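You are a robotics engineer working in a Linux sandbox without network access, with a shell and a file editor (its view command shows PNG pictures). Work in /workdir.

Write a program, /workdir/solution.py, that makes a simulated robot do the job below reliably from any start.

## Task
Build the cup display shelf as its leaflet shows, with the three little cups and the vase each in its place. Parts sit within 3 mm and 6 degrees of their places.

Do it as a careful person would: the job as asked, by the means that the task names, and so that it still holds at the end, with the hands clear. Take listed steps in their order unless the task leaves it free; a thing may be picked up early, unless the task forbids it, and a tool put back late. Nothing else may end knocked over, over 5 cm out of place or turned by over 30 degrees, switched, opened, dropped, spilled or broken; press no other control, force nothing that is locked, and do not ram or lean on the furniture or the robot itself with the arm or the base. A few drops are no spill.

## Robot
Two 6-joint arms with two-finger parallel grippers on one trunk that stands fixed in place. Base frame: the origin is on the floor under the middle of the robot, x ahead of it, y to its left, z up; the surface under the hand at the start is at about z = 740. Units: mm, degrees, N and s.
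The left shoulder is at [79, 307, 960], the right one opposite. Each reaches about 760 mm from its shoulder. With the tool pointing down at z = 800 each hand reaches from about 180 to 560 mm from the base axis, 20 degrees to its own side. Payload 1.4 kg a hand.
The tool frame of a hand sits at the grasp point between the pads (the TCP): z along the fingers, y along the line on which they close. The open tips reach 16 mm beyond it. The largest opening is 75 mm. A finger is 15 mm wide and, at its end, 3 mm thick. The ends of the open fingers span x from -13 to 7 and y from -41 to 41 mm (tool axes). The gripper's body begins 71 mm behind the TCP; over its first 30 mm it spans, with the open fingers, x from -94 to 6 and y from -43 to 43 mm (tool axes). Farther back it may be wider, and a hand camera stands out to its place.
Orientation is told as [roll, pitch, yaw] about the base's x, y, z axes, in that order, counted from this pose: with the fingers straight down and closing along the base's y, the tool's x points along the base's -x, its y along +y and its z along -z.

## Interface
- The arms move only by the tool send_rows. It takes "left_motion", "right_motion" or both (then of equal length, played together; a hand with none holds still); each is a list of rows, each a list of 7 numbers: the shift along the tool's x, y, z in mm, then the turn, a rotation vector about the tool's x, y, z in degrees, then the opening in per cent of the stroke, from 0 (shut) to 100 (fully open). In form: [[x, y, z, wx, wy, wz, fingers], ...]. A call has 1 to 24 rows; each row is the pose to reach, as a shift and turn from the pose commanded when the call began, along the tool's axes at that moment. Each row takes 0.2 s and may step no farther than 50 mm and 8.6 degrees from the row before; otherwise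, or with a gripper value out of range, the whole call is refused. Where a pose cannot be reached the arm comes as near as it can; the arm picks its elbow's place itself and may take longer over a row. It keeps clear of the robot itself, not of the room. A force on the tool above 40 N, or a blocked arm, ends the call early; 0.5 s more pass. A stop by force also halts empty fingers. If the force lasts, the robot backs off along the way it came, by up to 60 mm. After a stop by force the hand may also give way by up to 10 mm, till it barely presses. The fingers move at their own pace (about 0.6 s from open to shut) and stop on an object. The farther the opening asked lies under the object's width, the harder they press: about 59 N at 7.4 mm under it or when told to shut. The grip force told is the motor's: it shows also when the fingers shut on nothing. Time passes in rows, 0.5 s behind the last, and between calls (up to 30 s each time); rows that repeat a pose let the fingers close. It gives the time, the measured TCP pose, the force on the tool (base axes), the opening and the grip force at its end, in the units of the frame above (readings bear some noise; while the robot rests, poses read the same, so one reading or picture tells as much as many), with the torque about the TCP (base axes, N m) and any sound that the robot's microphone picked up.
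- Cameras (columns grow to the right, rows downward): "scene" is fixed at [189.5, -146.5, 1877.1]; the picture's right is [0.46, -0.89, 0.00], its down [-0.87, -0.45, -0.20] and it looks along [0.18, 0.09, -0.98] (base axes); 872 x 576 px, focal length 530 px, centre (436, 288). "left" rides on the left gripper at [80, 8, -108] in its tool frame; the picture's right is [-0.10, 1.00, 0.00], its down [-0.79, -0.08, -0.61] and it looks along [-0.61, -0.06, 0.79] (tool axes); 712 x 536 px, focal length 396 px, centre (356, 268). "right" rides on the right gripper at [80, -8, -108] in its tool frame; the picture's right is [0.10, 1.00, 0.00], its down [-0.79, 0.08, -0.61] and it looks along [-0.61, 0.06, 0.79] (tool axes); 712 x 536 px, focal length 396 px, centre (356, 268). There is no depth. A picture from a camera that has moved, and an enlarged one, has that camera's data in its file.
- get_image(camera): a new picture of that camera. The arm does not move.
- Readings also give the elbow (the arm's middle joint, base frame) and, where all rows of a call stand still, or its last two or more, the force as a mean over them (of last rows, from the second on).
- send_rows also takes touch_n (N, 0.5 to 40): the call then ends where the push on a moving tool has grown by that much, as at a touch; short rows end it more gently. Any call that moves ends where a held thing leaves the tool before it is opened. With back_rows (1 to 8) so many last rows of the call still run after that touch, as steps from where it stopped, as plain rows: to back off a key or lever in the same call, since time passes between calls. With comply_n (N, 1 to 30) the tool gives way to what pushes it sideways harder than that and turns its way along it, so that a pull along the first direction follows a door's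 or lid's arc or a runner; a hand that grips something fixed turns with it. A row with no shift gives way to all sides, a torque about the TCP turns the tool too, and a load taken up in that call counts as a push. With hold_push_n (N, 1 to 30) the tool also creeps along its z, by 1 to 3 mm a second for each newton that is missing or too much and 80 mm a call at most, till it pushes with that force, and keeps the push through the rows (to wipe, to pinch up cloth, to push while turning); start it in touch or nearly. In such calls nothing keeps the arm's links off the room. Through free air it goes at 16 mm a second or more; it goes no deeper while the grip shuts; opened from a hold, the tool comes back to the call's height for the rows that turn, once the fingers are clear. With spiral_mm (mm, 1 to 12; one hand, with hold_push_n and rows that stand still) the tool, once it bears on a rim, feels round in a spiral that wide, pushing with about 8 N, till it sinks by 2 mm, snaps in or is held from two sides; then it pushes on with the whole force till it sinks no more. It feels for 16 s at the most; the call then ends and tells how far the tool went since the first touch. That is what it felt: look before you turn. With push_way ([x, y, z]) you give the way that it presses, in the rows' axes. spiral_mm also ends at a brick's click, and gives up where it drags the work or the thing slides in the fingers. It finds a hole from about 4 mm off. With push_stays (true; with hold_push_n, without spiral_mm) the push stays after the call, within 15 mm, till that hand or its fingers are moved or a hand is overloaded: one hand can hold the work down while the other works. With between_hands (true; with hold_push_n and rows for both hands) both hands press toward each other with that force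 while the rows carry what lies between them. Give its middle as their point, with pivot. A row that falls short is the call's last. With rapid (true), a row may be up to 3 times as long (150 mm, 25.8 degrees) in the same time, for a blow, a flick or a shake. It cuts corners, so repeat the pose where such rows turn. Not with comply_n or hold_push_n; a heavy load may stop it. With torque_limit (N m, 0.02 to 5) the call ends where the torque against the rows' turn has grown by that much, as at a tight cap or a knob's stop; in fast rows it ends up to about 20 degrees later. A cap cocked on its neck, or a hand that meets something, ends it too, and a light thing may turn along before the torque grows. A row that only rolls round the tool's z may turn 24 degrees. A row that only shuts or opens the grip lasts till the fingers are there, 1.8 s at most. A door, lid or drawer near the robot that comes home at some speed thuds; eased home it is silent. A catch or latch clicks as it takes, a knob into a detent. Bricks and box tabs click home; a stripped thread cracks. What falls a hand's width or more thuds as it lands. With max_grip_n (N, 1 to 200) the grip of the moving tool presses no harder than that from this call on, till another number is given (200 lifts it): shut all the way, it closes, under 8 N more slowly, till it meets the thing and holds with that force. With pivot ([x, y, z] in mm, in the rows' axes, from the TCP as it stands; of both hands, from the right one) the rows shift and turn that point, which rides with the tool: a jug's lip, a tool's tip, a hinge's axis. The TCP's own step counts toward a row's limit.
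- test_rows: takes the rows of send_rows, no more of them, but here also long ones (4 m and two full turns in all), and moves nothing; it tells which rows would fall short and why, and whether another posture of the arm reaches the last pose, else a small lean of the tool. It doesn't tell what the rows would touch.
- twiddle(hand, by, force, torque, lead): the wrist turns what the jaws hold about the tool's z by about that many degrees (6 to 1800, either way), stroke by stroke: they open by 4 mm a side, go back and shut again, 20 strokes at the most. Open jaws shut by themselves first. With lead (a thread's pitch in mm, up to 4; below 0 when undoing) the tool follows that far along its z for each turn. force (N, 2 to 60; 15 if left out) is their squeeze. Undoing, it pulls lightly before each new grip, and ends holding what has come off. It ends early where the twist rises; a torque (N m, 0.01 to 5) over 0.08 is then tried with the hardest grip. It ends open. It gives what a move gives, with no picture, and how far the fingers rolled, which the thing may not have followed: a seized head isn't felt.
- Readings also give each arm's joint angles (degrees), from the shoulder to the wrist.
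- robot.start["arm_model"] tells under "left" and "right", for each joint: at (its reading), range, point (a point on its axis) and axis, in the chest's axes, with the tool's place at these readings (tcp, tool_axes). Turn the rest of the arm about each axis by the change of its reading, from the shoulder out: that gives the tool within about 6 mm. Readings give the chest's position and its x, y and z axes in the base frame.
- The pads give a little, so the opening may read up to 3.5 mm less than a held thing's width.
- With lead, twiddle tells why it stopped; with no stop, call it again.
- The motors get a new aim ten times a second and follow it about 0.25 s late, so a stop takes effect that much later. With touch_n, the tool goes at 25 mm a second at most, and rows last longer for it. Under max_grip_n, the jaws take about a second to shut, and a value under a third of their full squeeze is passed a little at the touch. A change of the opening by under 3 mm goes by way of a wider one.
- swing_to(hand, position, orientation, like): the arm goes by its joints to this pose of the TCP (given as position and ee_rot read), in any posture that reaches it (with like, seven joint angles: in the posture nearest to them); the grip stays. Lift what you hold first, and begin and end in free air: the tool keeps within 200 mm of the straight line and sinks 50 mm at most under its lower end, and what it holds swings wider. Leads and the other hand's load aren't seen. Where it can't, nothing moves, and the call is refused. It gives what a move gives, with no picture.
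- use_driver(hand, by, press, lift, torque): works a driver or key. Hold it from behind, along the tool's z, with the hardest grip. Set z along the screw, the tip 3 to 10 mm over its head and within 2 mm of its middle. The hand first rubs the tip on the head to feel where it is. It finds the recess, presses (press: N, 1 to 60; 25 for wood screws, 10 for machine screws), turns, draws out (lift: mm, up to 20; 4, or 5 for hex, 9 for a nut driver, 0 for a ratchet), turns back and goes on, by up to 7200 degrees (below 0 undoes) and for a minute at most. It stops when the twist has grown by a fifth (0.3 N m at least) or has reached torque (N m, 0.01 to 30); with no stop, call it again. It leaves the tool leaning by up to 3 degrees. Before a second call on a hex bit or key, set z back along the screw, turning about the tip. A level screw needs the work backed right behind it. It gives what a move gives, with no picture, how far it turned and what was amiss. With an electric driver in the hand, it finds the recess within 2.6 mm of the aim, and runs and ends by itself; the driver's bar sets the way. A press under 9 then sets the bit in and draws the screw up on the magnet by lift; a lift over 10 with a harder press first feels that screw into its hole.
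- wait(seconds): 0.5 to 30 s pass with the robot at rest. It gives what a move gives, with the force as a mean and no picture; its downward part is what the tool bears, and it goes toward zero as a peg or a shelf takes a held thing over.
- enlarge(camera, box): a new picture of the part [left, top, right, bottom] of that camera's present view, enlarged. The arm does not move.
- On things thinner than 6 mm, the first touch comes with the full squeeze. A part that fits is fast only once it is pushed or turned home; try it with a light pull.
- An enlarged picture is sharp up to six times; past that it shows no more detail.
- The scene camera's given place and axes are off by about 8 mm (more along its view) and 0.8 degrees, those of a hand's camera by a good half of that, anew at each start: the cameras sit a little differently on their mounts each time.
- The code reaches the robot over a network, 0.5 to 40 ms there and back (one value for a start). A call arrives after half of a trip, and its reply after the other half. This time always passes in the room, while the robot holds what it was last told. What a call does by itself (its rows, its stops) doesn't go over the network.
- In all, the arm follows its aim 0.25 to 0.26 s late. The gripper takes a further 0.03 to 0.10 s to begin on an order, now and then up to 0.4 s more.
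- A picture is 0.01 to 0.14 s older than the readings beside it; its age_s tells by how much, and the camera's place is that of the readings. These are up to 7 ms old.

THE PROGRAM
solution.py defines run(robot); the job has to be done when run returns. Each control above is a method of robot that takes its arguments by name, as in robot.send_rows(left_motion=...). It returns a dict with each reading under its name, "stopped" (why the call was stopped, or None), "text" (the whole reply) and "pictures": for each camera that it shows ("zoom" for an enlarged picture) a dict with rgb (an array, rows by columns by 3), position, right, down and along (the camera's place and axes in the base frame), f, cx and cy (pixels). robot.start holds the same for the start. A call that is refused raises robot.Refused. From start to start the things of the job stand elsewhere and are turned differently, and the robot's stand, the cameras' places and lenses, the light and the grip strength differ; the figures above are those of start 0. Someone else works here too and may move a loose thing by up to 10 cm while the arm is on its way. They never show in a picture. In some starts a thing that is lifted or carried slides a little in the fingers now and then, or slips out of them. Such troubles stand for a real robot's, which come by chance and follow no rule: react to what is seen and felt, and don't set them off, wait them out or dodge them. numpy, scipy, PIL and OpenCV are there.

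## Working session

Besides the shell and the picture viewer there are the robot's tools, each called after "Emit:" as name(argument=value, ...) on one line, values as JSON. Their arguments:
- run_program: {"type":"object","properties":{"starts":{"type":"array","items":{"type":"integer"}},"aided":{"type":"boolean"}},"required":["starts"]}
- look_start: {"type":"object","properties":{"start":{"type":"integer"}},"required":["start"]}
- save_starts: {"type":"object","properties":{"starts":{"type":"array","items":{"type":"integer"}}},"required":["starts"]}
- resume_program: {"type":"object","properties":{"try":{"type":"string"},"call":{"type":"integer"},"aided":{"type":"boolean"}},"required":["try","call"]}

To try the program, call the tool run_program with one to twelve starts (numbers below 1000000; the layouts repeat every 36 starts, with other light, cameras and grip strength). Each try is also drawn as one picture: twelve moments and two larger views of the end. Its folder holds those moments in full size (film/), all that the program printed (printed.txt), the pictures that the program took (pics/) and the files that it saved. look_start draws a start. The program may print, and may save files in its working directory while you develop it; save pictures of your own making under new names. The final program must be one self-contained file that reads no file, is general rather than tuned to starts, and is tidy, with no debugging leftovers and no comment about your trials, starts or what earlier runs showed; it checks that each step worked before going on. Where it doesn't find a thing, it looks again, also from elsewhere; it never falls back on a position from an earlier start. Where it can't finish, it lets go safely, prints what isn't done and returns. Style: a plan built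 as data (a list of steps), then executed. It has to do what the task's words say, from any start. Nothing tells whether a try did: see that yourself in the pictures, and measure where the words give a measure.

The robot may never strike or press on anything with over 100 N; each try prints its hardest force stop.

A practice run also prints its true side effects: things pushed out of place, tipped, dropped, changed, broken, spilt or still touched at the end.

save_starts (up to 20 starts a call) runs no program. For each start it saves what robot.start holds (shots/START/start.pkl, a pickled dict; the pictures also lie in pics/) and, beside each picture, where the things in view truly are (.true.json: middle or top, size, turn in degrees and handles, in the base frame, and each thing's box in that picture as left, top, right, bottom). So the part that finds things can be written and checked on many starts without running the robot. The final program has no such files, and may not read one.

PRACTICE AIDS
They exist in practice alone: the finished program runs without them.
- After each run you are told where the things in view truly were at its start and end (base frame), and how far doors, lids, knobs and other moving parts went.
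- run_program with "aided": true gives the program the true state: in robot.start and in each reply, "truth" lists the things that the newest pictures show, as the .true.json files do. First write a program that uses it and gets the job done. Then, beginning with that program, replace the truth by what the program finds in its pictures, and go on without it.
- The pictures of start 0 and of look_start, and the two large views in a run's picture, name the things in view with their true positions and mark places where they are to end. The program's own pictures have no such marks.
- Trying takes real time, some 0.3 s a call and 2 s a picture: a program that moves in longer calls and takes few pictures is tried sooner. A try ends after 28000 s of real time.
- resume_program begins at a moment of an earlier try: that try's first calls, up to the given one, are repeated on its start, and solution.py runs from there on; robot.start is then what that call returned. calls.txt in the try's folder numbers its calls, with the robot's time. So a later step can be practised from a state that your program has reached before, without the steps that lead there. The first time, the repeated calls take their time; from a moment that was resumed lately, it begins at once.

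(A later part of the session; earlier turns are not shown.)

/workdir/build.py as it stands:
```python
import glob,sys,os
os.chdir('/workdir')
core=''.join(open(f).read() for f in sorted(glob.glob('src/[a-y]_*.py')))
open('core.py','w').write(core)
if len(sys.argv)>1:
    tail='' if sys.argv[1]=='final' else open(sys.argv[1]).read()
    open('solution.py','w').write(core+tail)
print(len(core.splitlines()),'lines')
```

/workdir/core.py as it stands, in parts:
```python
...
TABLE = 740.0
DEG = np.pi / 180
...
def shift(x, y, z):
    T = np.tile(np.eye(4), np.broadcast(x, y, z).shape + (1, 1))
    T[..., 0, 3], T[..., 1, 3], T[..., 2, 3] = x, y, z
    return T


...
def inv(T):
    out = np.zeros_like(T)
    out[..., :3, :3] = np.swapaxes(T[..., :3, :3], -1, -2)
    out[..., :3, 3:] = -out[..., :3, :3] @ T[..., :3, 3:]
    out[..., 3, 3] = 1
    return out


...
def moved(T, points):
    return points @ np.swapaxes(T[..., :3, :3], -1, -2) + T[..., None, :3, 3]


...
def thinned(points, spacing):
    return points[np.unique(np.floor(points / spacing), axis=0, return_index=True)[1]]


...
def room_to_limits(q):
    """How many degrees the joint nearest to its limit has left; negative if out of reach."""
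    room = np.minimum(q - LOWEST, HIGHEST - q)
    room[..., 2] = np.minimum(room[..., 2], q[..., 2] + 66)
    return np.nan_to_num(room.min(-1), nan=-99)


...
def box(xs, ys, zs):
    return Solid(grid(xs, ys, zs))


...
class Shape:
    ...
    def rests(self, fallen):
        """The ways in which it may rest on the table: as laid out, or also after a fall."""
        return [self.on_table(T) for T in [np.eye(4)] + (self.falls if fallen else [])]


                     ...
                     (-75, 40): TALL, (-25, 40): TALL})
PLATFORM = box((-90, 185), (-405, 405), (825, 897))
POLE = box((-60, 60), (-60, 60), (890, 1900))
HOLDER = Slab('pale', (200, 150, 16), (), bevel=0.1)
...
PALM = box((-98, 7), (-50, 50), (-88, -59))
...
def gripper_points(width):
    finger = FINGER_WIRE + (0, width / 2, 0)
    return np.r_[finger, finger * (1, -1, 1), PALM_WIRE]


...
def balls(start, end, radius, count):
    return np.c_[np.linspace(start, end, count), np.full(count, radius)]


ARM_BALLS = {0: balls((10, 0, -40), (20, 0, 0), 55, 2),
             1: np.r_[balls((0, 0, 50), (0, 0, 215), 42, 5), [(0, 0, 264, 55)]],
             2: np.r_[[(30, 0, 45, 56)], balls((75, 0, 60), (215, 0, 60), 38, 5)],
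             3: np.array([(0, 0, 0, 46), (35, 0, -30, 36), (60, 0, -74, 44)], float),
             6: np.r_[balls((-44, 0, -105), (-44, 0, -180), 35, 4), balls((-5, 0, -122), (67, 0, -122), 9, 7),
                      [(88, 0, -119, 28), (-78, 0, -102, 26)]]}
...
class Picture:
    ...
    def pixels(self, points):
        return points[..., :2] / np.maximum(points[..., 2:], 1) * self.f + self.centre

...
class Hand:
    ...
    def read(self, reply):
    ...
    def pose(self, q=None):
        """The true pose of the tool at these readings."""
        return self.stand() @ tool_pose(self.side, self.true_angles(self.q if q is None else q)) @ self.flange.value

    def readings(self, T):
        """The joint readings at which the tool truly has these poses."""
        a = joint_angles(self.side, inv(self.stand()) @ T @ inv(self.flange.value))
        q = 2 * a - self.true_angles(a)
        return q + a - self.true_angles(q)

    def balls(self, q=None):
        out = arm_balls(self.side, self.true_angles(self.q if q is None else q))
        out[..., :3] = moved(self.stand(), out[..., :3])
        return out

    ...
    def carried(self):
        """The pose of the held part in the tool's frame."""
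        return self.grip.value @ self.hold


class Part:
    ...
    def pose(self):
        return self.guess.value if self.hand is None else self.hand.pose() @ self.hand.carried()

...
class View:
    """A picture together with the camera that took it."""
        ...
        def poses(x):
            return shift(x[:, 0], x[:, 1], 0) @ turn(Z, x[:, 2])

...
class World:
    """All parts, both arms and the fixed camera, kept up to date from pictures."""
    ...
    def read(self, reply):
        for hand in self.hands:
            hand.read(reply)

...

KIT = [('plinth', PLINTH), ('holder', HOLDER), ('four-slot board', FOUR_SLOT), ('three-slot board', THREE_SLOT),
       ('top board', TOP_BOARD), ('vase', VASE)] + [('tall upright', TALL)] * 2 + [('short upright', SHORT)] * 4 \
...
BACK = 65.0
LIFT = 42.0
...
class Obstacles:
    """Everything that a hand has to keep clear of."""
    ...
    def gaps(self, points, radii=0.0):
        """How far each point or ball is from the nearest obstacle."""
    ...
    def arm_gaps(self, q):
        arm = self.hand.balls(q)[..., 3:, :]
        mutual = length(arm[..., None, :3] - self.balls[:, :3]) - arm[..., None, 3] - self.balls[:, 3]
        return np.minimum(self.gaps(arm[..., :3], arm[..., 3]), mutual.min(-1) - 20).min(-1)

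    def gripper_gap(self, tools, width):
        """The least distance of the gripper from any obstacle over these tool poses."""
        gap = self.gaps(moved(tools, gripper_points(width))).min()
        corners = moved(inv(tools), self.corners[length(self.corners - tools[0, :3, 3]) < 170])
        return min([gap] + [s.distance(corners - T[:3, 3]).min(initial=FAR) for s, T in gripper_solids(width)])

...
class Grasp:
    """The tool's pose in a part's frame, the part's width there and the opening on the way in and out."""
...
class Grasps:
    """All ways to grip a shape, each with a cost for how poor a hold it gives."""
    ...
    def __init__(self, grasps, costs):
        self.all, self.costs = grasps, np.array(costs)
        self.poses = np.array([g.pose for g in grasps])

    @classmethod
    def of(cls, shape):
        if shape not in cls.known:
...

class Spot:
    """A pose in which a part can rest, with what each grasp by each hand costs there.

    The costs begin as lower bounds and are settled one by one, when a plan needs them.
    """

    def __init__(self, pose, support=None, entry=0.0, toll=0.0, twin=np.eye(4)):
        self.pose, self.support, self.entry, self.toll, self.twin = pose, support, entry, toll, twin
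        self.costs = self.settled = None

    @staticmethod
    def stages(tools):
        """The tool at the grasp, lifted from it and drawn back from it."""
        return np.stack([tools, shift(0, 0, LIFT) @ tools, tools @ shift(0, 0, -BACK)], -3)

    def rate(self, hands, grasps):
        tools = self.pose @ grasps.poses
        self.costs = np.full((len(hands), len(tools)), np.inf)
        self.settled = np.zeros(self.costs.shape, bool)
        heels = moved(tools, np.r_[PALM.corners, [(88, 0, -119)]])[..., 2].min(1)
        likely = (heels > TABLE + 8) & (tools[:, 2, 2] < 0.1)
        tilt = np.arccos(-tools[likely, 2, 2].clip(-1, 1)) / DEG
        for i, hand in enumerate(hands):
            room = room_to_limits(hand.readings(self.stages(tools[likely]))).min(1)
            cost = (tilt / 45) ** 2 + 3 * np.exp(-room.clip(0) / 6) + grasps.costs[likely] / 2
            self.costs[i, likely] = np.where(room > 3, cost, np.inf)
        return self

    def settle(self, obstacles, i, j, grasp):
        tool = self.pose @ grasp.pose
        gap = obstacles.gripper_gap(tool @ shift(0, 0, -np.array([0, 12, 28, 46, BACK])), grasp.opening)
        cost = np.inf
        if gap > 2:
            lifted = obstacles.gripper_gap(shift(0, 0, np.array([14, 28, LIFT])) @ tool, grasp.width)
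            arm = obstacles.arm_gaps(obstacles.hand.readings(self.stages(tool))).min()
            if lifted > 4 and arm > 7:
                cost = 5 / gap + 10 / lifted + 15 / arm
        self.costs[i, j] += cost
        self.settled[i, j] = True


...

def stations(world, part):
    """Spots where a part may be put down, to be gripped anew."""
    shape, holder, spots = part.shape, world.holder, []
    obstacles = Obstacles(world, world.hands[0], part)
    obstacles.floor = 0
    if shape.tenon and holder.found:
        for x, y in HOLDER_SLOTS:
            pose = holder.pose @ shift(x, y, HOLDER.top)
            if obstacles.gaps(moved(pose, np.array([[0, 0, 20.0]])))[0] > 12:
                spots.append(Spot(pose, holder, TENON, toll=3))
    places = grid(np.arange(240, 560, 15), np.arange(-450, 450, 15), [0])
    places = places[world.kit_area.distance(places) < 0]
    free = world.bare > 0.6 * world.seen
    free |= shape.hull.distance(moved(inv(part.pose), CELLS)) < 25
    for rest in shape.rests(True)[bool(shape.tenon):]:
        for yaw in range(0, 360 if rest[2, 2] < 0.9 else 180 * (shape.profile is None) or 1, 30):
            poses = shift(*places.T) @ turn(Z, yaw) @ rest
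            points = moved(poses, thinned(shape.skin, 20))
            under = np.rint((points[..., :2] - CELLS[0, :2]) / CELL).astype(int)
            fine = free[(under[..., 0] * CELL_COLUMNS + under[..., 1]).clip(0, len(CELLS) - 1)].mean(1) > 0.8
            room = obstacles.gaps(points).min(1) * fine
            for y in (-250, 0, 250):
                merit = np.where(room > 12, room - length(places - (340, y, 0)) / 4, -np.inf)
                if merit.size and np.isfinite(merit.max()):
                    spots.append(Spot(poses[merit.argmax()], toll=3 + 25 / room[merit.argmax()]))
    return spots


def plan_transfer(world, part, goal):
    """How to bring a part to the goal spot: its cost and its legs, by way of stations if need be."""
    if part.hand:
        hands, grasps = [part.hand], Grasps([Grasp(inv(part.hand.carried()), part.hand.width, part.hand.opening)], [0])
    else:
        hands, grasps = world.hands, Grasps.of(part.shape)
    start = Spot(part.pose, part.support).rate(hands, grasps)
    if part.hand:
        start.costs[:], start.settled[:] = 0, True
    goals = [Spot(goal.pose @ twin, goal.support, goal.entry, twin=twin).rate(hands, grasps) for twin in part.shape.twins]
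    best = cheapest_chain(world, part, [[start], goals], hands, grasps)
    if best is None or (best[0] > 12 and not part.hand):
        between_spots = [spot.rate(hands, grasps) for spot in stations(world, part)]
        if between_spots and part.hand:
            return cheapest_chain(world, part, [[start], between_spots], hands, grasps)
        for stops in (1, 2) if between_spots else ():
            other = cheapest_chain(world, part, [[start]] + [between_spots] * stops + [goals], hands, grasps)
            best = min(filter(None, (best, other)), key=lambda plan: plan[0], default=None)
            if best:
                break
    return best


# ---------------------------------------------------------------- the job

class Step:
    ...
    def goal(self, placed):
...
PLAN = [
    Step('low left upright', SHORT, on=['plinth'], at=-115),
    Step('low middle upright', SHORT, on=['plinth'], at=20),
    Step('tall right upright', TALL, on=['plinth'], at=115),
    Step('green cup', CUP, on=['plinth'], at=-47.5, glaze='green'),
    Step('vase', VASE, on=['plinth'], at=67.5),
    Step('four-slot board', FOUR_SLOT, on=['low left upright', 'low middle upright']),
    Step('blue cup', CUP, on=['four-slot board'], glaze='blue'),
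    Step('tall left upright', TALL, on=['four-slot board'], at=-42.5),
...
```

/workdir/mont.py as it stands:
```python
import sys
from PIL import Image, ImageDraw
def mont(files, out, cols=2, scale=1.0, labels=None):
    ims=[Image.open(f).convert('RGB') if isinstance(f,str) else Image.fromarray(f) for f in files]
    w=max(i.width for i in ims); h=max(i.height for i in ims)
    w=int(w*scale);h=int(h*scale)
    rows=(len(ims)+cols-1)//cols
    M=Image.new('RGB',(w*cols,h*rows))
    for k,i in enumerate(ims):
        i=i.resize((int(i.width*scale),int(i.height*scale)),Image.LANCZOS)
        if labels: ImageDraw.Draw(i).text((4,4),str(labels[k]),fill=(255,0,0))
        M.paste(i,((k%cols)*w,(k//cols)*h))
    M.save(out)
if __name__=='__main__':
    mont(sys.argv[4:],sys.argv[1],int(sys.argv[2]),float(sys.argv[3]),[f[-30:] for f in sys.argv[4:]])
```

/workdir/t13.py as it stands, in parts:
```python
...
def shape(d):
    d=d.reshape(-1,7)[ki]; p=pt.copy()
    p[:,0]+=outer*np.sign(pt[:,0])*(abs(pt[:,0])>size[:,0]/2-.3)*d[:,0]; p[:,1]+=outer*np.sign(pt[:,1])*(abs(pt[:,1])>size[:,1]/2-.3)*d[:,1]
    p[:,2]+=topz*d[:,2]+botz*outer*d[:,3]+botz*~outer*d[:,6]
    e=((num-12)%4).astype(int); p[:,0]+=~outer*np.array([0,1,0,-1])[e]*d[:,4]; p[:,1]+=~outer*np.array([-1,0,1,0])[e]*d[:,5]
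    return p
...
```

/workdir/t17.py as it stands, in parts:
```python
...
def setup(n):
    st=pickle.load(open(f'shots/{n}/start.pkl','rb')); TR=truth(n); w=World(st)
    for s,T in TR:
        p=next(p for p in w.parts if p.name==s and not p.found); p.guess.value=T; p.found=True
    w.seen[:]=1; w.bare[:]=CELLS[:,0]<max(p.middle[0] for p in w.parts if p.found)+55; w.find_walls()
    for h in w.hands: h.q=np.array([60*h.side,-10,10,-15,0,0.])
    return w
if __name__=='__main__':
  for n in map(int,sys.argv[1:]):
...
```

View /workdir/tmp/m.png

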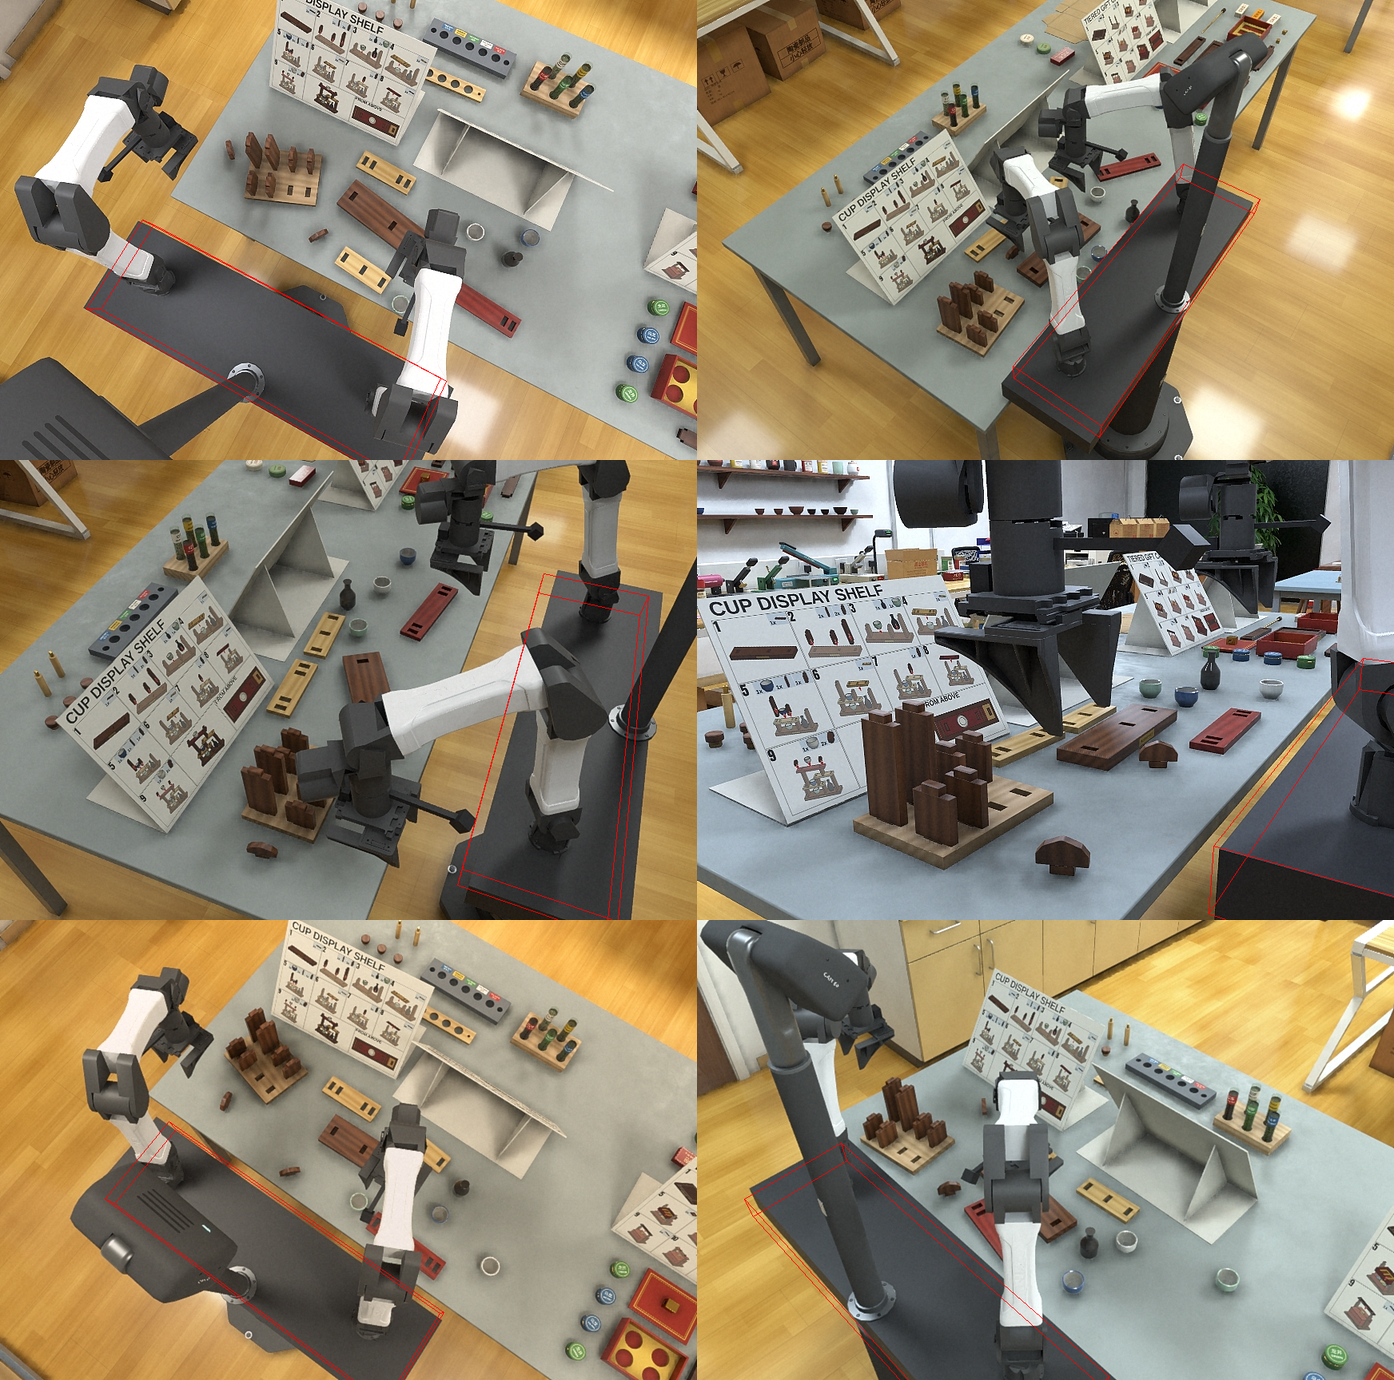

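```bash
cd /workdir; python - <<'E'
s=open('src/b_shapes.py').read()
s=s.replace("PLATFORM = box((-90, 185), (-405, 405), (825, 897))","PLATFORM = box((-67, 167), (-437, 437), (775, 853))")
s=s.replace("POLE = box((-60, 60), (-60, 60), (890, 1900))","POLE = box((-50, 50), (-50, 50), (850, 1900))")
open('src/b_shapes.py','w').write(s)
s=open('src/f_plan.py').read()
a=s.index('class Spot:'); b=s.index('def stations')
s=s[:a]+'''class Spot:
    """A pose in which a part can rest, with what each grasp by each hand costs there.

    The costs begin as rough figures and are settled one by one, when a plan needs them.
    """

    def __init__(self, pose, support=None, entry=0.0, toll=0.0, twin=np.eye(4)):
        self.pose, self.support, self.entry, self.toll, self.twin = pose, support, entry, toll, twin
        self.costs = self.posture = self.settled = None

    @staticmethod
    def stages(tools):
        """The tool at the grasp, lifted from it and drawn back from it."""
        return np.stack([tools, shift(0, 0, LIFT) @ tools, tools @ shift(0, 0, -BACK)], -3)

    def rate(self, obstacles, grasps):
        tools = self.pose @ grasps.poses
        self.posture = np.full((len(obstacles), len(tools)), np.inf)
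        self.costs, self.settled = self.posture.copy(), np.zeros(self.posture.shape, bool)
        likely = np.flatnonzero((moved(tools, PALM.corners)[..., 2].min(1) > TABLE + 6) & (tools[:, 2, 2] < 0.1))
        for i, near in enumerate(obstacles):
            room = room_to_limits(near.hand.readings(self.stages(tools[likely]))).min(1)
            fit, room = likely[room > 3], room[room > 3]
            if len(fit):
                tilt = np.arccos(-tools[fit, 2, 2].clip(-1, 1)) / DEG
                self.posture[i, fit] = (tilt / 45) ** 2 + 3 * np.exp(-room / 6) + grasps.costs[fit] / 2
                gap = near.gaps(moved(tools[fit], grasps.outlines[fit])).min(1)
                camera = near.gaps(moved(tools[fit], ARM_BALLS[6][-2:, :3]), ARM_BALLS[6][-2:, 3]).min(1)
                rough = 1 + 5 / gap.clip(0.1) + 15 / camera.clip(0.1)
                self.costs[i, fit] = np.where((gap > 2) & (camera > 7), self.posture[i, fit] + rough, np.inf)
        return self

    def settle(self, obstacles, i, j, grasp):
        tool = self.pose @ grasp.pose
        self.costs[i, j], self.settled[i, j] = np.inf, True
        gap = obstacles.gripper_gap(tool @ shift(0, 0, -np.array([0, 12, 28, 46, BACK])), grasp.opening)
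        if gap > 2:
            lifted = obstacles.gripper_gap(shift(0, 0, np.array([14, 28, LIFT])) @ tool, grasp.width)
            arm = obstacles.arm_gaps(obstacles.hand.readings(self.stages(tool))).min()
            if lifted > 3 and arm > 7:
                self.costs[i, j] = self.posture[i, j] + 5 / gap + 8 / lifted + 15 / arm


def cheapest_chain(layers, obstacles, grasps):
    """The cheapest way through one spot of each layer: its cost and (hand, grasp, from, to) for each leg."""
    ends = np.any([np.isfinite(s.costs) for s in layers[0] + layers[-1] + layers[len(layers) // 2]], 0)
    ways = np.argwhere(ends)
    while len(ways):
        tables = [np.array([s.costs[ends] for s in layer]) for layer in layers]
        reach = [tables[0]]
        for table, layer in zip(tables[1:], layers[1:]):
            arrival = (table + reach[-1].min(0)).min(1) + [s.toll for s in layer]
            reach.append(table + arrival[:, None])
        if not np.isfinite(arrival.min()):
            break
        chain, to = [], arrival.argmin()
        for k in range(len(layers) - 1, 0, -1):
            start, way = np.unravel_index((reach[k - 1] + tables[k][to]).argmin(), reach[k - 1].shape)
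            chain.insert(0, (*ways[way], layers[k - 1][start], layers[k][to]))
            to = start
        rough = [(spot, i, j) for i, j, *spots in chain for spot in spots if not spot.settled[i, j]]
        if not rough:
            return arrival.min(), [(obstacles[i].hand, grasps.all[j], a, b) for i, j, a, b in chain]
        for spot, i, j in rough:
            spot.settle(obstacles[i], i, j, grasps.all[j])
    return None


'''+s[b:]
s=s.replace('''        self.poses = np.array([g.pose for g in grasps])
''','''        self.poses = np.array([g.pose for g in grasps])
        outlines = {w: thinned(gripper_points(w), 26) for w in {g.opening for g in grasps}}
        self.outlines = np.array([np.resize(outlines[g.opening], (90, 3)) for g in grasps])
''')
a=s.index('def plan_transfer')
s=s[:a]+'''def plan_transfer(world, part, goal):
    """How to bring a part to the goal spot: its cost and its legs, by way of stations if need be."""
    if part.hand:
        hands, grasps = [part.hand], Grasps([Grasp(inv(part.hand.carried()), part.hand.width, part.hand.opening)], [0])
    else:
        hands, grasps = world.hands, Grasps.of(part.shape)
    obstacles = [Obstacles(world, hand, part) for hand in hands]
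    start = Spot(part.pose, part.support).rate(obstacles, grasps)
    if part.hand:
        start.costs[:], start.settled[:] = 0, True
    goals = [Spot(goal.pose @ twin, goal.support, goal.entry, twin=twin).rate(obstacles, grasps)
             for twin in part.shape.twins]
    best = cheapest_chain([[start], goals], obstacles, grasps)
    if best is None or (best[0] > 13 and not part.hand):
        stops = [spot.rate(obstacles, grasps) for spot in stations(world, part)]
        if stops and part.hand:
            return cheapest_chain([[start], stops], obstacles, grasps)
        for count in (1, 2) if stops else ():
            other = cheapest_chain([[start]] + [stops] * count + [goals], obstacles, grasps)
            best = min(filter(None, (best, other)), key=lambda plan: plan[0], default=None)
            if best:
                break
    return best
'''
s=s.replace("for rest in shape.rests(True)[bool(shape.tenon):]:","for rest in shape.rests(True)[isinstance(shape, Upright):]:")
open('src/f_plan.py','w').write(s)
E
python build.py; export OMP_NUM_THREADS=1; python -c "
from core import *
print([len(thinned(gripper_points(w),26)) for w in (16,32,50,75)])"
(timeout 500 python t17.py 0 1 2 3 > tmp/a.txt 2>&1 &  timeout 500 python t17.py 4 5 6 7 > tmp/b.txt 2>&1; wait); cat tmp/a.txt tmp/b.txt
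```

```text
1433 lines
[67, 73, 67, 77]
0 25s lowleft 3[l w12 20>20](6s) | lowmidd 4[l w12 40>40] | tallrig 7[r w12 60>60] | greencu 3[r w45 10>10] | vase 2[r w22 10>10] | FOUR-SLOT BOARD FAIL(3s) | bluecup 4[r w45 30>30] | talllef 3[l w12 30>30] | secondm 5[l w12 40>40] | three-s 4[r w56 10>10] | top 8[l w12 0>0][r w12 30>30] | topboar 6[r w56 30>30] | whitecu 3[r w45 30>30] | leftcre 5[l w12 40>40] | rightcr 4[r w12 20>20]
1 13s lowleft 2[l w12 0>0] | lowmidd 4[l w56 0>0] | tallrig 3[l w56 20>20] | greencu 5[r w45 10>10] | vase 2[r w22 0>0] | four-sl 8[r w34 20>20] | BLUE CUP FAIL(5s) | talllef 2[l w12 20>20] | secondm 4[l w56 20>20] | three-s 5[r w56 0>0] | top 3[l w56 20>20] | topboar 4[r w56 20>20] | whitecu 3[r w45 20>20] | leftcre 5[l w12 20>20] | right crest:missing
2 15s lowleft 3[l w12 20>20] | lowmidd 4[l w12 40>40] | tallrig 8[l w12 70>70] | greencu 4[r w45 10>10] | vase 2[r w22 10>10] | FOUR-SLOT BOARD FAIL(1s) | bluecup 3[r w45 20>20] | talllef 3[l w12 40>40] | secondm 5[l w12 40>40] | THREE-SLOT BOARD FAIL(1s) | top 8[l w12 10>10][r w12 30>30] | topboar 5[r w56 30>30] | whitecu 3[r w45 30>30] | leftcre 5[l w12 40>40] | rightcr 12[l w12 20>20][r w12 20>20]
3 9s lowleft 2[l w12 0>0] | lowmidd 4[l w56 0>0] | tallrig 3[l w56 20>20] | greencu 4[r w45 0>0] | vase 2[r w22 10>10] | four-sl 8[l w34 20>20] | bluecup 2[l w45 10>10] | talllef 2[l w12 20>20] | secondm 4[l w12 10>10] | three-s 7[l w56 20>20] | top 3[l w56 20>20] | topboar 5[r w56 30>30] | whitecu 3[r w45 30>30] | leftcre 4[l w12 20>20] | rightcr 6[r w12 50>50]
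4 19s lowleft 2[l w12 10>10] | lowmidd 3[l w12 30>30] | tallrig 5[l w12 50>50] | greencu 3[r w45 20>20] | vase 3[r w22 10>10] | four-sl 7[l w34 20>20] | bluecup 5[r w45 40>40] | talllef 3[l w12 20>20] | secondm 4[l w12 30>30] | three-s 5[r w56 20>20] | top 4[l w12 40>40] | topboar 7[r w56 20>20] | whitecu 3[r w45 30>30] | leftcre 4[l w12 30>30] | rightcr 5[r w12 20>20]
5 25s lowleft 9[l w12 10>10][l w56 30>30](10s) | lowmidd 3[l w12 30>30] | tallrig 3[l w12 20>20] | greencu 3[r w45 20>20] | vase 4[r w22 30>30] | FOUR-SLOT BOARD FAIL(1s) | bluecup 3[r w45 20>20] | talllef 9[l w12 20>20][l w56 40>40] | secondm 3[l w56 20>20] | three-s 7[r w69 30>30] | top 3[l w12 20>20] | topboar 7[r w8 30>30] | whitecu 4[r w45 40>40] | leftcre 12[l w12 20>20][r w12 40>40] | rightcr 4[l w56 20>20]
6 15s lowleft 2[l w12 0>0] | lowmidd 4[l w56 0>0](6s) | tallrig 3[l w56 30>30] | greencu 5[r w45 20>20] | vase 2[r w22 10>10] | four-sl 8[l w34 30>30] | bluecup 3[r w45 20>20] | talllef 2[l w12 20>20] | secondm 4[l w56 20>20] | three-s 7[r w56 10>10] | top 4[l w56 30>30] | topboar 5[l w56 30>30] | whitecu 4[l w45 30>30] | leftcre 4[l w12 20>20] | rightcr 5[l w12 40>40]
7 17s lowleft 3[l w12 30>30] | lowmidd 3[l w12 30>30] | tallrig 8[l w12 60>60] | greencu 4[r w45 30>30] | vase 4[r w22 40>40] | FOUR-SLOT BOARD FAIL(1s) | bluecup 3[r w45 20>20] | talllef 3[l w12 30>30] | secondm 5[l w12 30>30] | three-s 4[r w56 0>0] | top 5[l w12 50>50] | topboar 5[r w56 20>20] | white cup:missing | leftcre 4[l w56 30>30] | rightcr 11[r w12 10>10][r w12 20>20]
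```

```bash
cd /workdir; export OMP_NUM_THREADS=1; cat > t19.py <<'E'
from t17 import *
def upto(n,name):
    w=setup(n); placed={'plinth':w.plinth}
    for st in PLAN:
        goal=st.goal(placed); c=[p for p in w.parts if p.shape is st.shape and p.found and not p.built]
        if st.name==name: return w,c[0],goal
        if c: p=c[0]; p.guess.value=goal.pose; p.built=True; p.support=w.plinth; placed[st.name]=p
def report(w,p,spot,tag):
    G=Grasps.of(p.shape); O=[Obstacles(w,h,p) for h in w.hands]; spot.rate(O,G)
    ik=np.isfinite(spot.posture).sum(1); r=np.isfinite(spot.costs).sum(1)
    for i,j in np.argwhere(np.isfinite(spot.costs)): spot.settle(O[i],i,j,G.all[j])
    ok=np.argwhere(np.isfinite(spot.costs))
    d={}
    for i,j in ok: d.setdefault(('lr'[i],round(G.all[j].width)),[]).append(round(np.degrees(np.arccos(-(spot.pose@G.poses[j])[2,2]))))
    print(tag,spot.pose[:3,3].round(),'ik',ik,'rough',r,{k:sorted(set(v)) for k,v in d.items()})
if __name__=='__main__':
  for n,name in [(0,'four-slot board'),(2,'four-slot board'),(2,'three-slot board'),(5,'four-slot board'),(7,'four-slot board'),(1,'blue cup')]:
    w,p,goal=upto(n,name); print('==',n,name,[round(s.corners[:,0].min()) for s in w.walls][:3])
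    report(w,p,Spot(p.pose),'start'); report(w,p,goal,'goal')
    S=stations(w,p); print(len(S),'stations',sorted({tuple(s.pose[:2,3].round()) for s in S}))
E
python t19.py
```

```text
== 0 four-slot board [660, 660, 660]
start [598. -53. 740.] ik [ 5 55] rough [0 4] {}
goal [478. -70. 817.] ik [121 139] rough [75 39] {('l', 56): [10, 20, 30, 40, 50, 60], ('l', 34): [20, 30, 40], ('r', 56): [0, 10, 20, 30], ('r', 34): [10, 20, 30, 40]}
18 stations [(np.float64(270.0), np.float64(-270.0)), (np.float64(270.0), np.float64(-255.0)), (np.float64(285.0), np.float64(-330.0)), (np.float64(285.0), np.float64(-315.0)), (np.float64(285.0), np.float64(-300.0)), (np.float64(285.0), np.float64(-255.0))]
== 2 four-slot board [700, 700, 700]
start [636.   2. 740.] ik [ 3 15] rough [0 0] {}
goal [497. -83. 817.] ik [ 84 135] rough [26 36] {('l', 56): [30, 40, 50], ('l', 34): [30, 40], ('r', 56): [0, 10, 20, 30], ('r', 34): [10, 20, 30, 40]}
18 stations [(np.float64(345.0), np.float64(-360.0)), (np.float64(345.0), np.float64(-345.0)), (np.float64(345.0), np.float64(-315.0)), (np.float64(345.0), np.float64(-300.0)), (np.float64(345.0), np.float64(-255.0)), (np.float64(345.0), np.float64(-240.0)), (np.float64(345.0), np.float64(-45.0)), (np.float64(345.0), np.float64(-30.0)), (np.float64(360.0), np.float64(15.0)), (np.float64(360.0), np.float64(30.0)), (np.float64(360.0), np.float64(45.0))]
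== 2 three-slot board [700, 700, 700]
start [ 640. -205.  740.] ik [ 0 13] rough [0 0] {}
goal [ 474. -183.  884.] ik [ 22 193] rough [  0 173] {('r', 56): [0, 10, 20, 30, 40, 50, 60, 70], ('r', 69): [10, 20, 30, 40]}
18 stations [(np.float64(345.0), np.float64(-360.0)), (np.float64(345.0), np.float64(-345.0)), (np.float64(345.0), np.float64(-315.0)), (np.float64(345.0), np.float64(-300.0)), (np.float64(345.0), np.float64(-255.0)), (np.float64(345.0), np.float64(-240.0)), (np.float64(345.0), np.float64(-30.0)), (np.float64(360.0), np.float64(15.0)), (np.float64(360.0), np.float64(30.0))]
== 5 four-slot board [710, 710, 710]
start [650.  60. 740.] ik [4 0] rough [4 0] {('l', 9): [30]}
goal [491.  -4. 817.] ik [98 18] rough [20  6] {('l', 56): [10, 20, 30], ('l', 34): [10, 20, 30, 40], ('r', 34): [20, 30, 40]}
18 stations [(np.float64(375.0), np.float64(-165.0)), (np.float64(375.0), np.float64(-150.0)), (np.float64(375.0), np.float64(-135.0)), (np.float64(375.0), np.float64(-120.0)), (np.float64(375.0), np.float64(-90.0)), (np.float64(375.0), np.float64(-60.0))]
== 7 four-slot board [650, 650, 650]
start [585. -24. 740.] ik [27 64] rough [0 7] {}
goal [402. -34. 817.] ik [121 194] rough [86 65] {('l', 56): [0, 10, 20, 30, 40, 50, 60, 70], ('l', 34): [10, 20, 30, 40], ('r', 56): [0, 10, 20, 30], ('r', 34): [10, 20, 30, 40]}
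18 stations [(np.float64(300.0), np.float64(-135.0)), (np.float64(300.0), np.float64(-105.0)), (np.float64(345.0), np.float64(105.0)), (np.float64(450.0), np.float64(-330.0)), (np.float64(480.0), np.float64(-330.0)), (np.float64(510.0), np.float64(-390.0)), (np.float64(510.0), np.float64(-345.0)), (np.float64(525.0), np.float64(-360.0)), (np.float64(525.0), np.float64(-15.0)), (np.float64(540.0), np.float64(-30.0)), (np.float64(540.0), np.float64(-15.0))]
== 1 blue cup [570, 570, 570]
start [217. -84. 740.] ik [143 146] rough [0 0] {}
goal [328.   4. 829.] ik [147 147] rough [121 104] {('l', 45): [0, 10, 20, 30, 40, 50, 60, 70], ('r', 45): [0, 10, 20, 30, 40, 50, 60, 70]}
75 stations [(np.float64(224.0), np.float64(180.0)), (np.float64(226.0), np.float64(142.0)), (np.float64(226.0), np.float64(188.0)), (np.float64(232.0), np.float64(166.0)), (np.float64(232.0), np.float64(194.0)), (np.float64(239.0), np.float64(-255.0)), (np.float64(240.0), np.float64(164.0)), (np.float64(240.0), np.float64(180.0)), (np.float64(240.0), np.float64(196.0)), (np.float64(241.0), np.float64(-338.0)), (np.float64(241.0), np.float64(-247.0)), (np.float64(247.0), np.float64(-359.0)), (np.float64(247.0), np.float64(-316.0)), (np.float64(248.0), np.float64(166.0)), (np.float64(248.0), np.float64(194.0)), (np.float64(254.0), np.float64(172.0)), (np.float64(254.0), np.float64(188.0)), (np.float64(255.0), np.float64(-330.0)), (np.float64(255.0), np.float64(-314.0)), (np.float64(255.0), np.float64(-271.0)), (np.float64(255.0), np.float64(-255.0)), (np.float64(256.0), np.float64(180.0)), (np.float64(263.0), np.float64(-269.0)), (np.float64(269.0), np.float64(-278.0)), (np.float64(269.0), np.float64(-247.0)), (np.float64(271.0), np.float64(-255.0)), (np.float64(278.0), np.float64(-331.0)), (np.float64(436.0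), np.float64(-68.0)), (np.float64(436.0), np.float64(-37.0)), (np.float64(442.0), np.float64(-74.0)), (np.float64(449.0), np.float64(-45.0)), (np.float64(450.0), np.float64(-76.0)), (np.float64(450.0), np.float64(-60.0)), (np.float64(450.0), np.float64(-44.0)), (np.float64(457.0), np.float64(-31.0)), (np.float64(458.0), np.float64(-46.0)), (np.float64(464.0), np.float64(-68.0)), (np.float64(464.0), np.float64(-52.0)), (np.float64(465.0), np.float64(-45.0)), (np.float64(466.0), np.float64(-60.0)), (np.float64(473.0), np.float64(-59.0)), (np.float64(480.0), np.float64(-45.0))]
```

```bash
cd /workdir; python - <<'E'
from PIL import Image
im=Image.open('shots/8/pics/000_scene.png').crop((270,0,872,260)); im=im.resize((im.width*2,im.height*2),Image.LANCZOS)
import sys
from dev import *
from core import *
ims=[]
for n,bx in ((8,(270,0,872,330)),(5,(330,300,650,576))):
    st=pickle.load(open(f'shots/{n}/start.pkl','rb')); w=World(st); v=View(w,st['pictures']['scene'],None)
    k=3; img=cv2.resize(v.picture.rgb,None,fx=k,fy=k,interpolation=cv2.INTER_CUBIC); img=(255*(img/255.)**.6).astype(np.uint8); C=inv(w.scene.value)
    for h in w.hands[:1]:
        for b in h.balls():
            c=moved(C,b[None,:3])[0]; u=(v.picture.pixels(c)+.5)*k; cv2.circle(img,tuple(u.astype(int)),int(b[3]*v.picture.f/c[2]*k),(255,0,0),1)
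        for u in (v.picture.pixels(moved(C@h.pose(),gripper_points(75)))+.5)*k: cv2.circle(img,tuple(u.astype(int)),1,(0,255,0),-1)
    ims.append(img[bx[1]*k:bx[3]*k,bx[0]*k:bx[2]*k])
mont(ims,'tmp/m.png',1,0.7)
E
```

```text
(no output)
```

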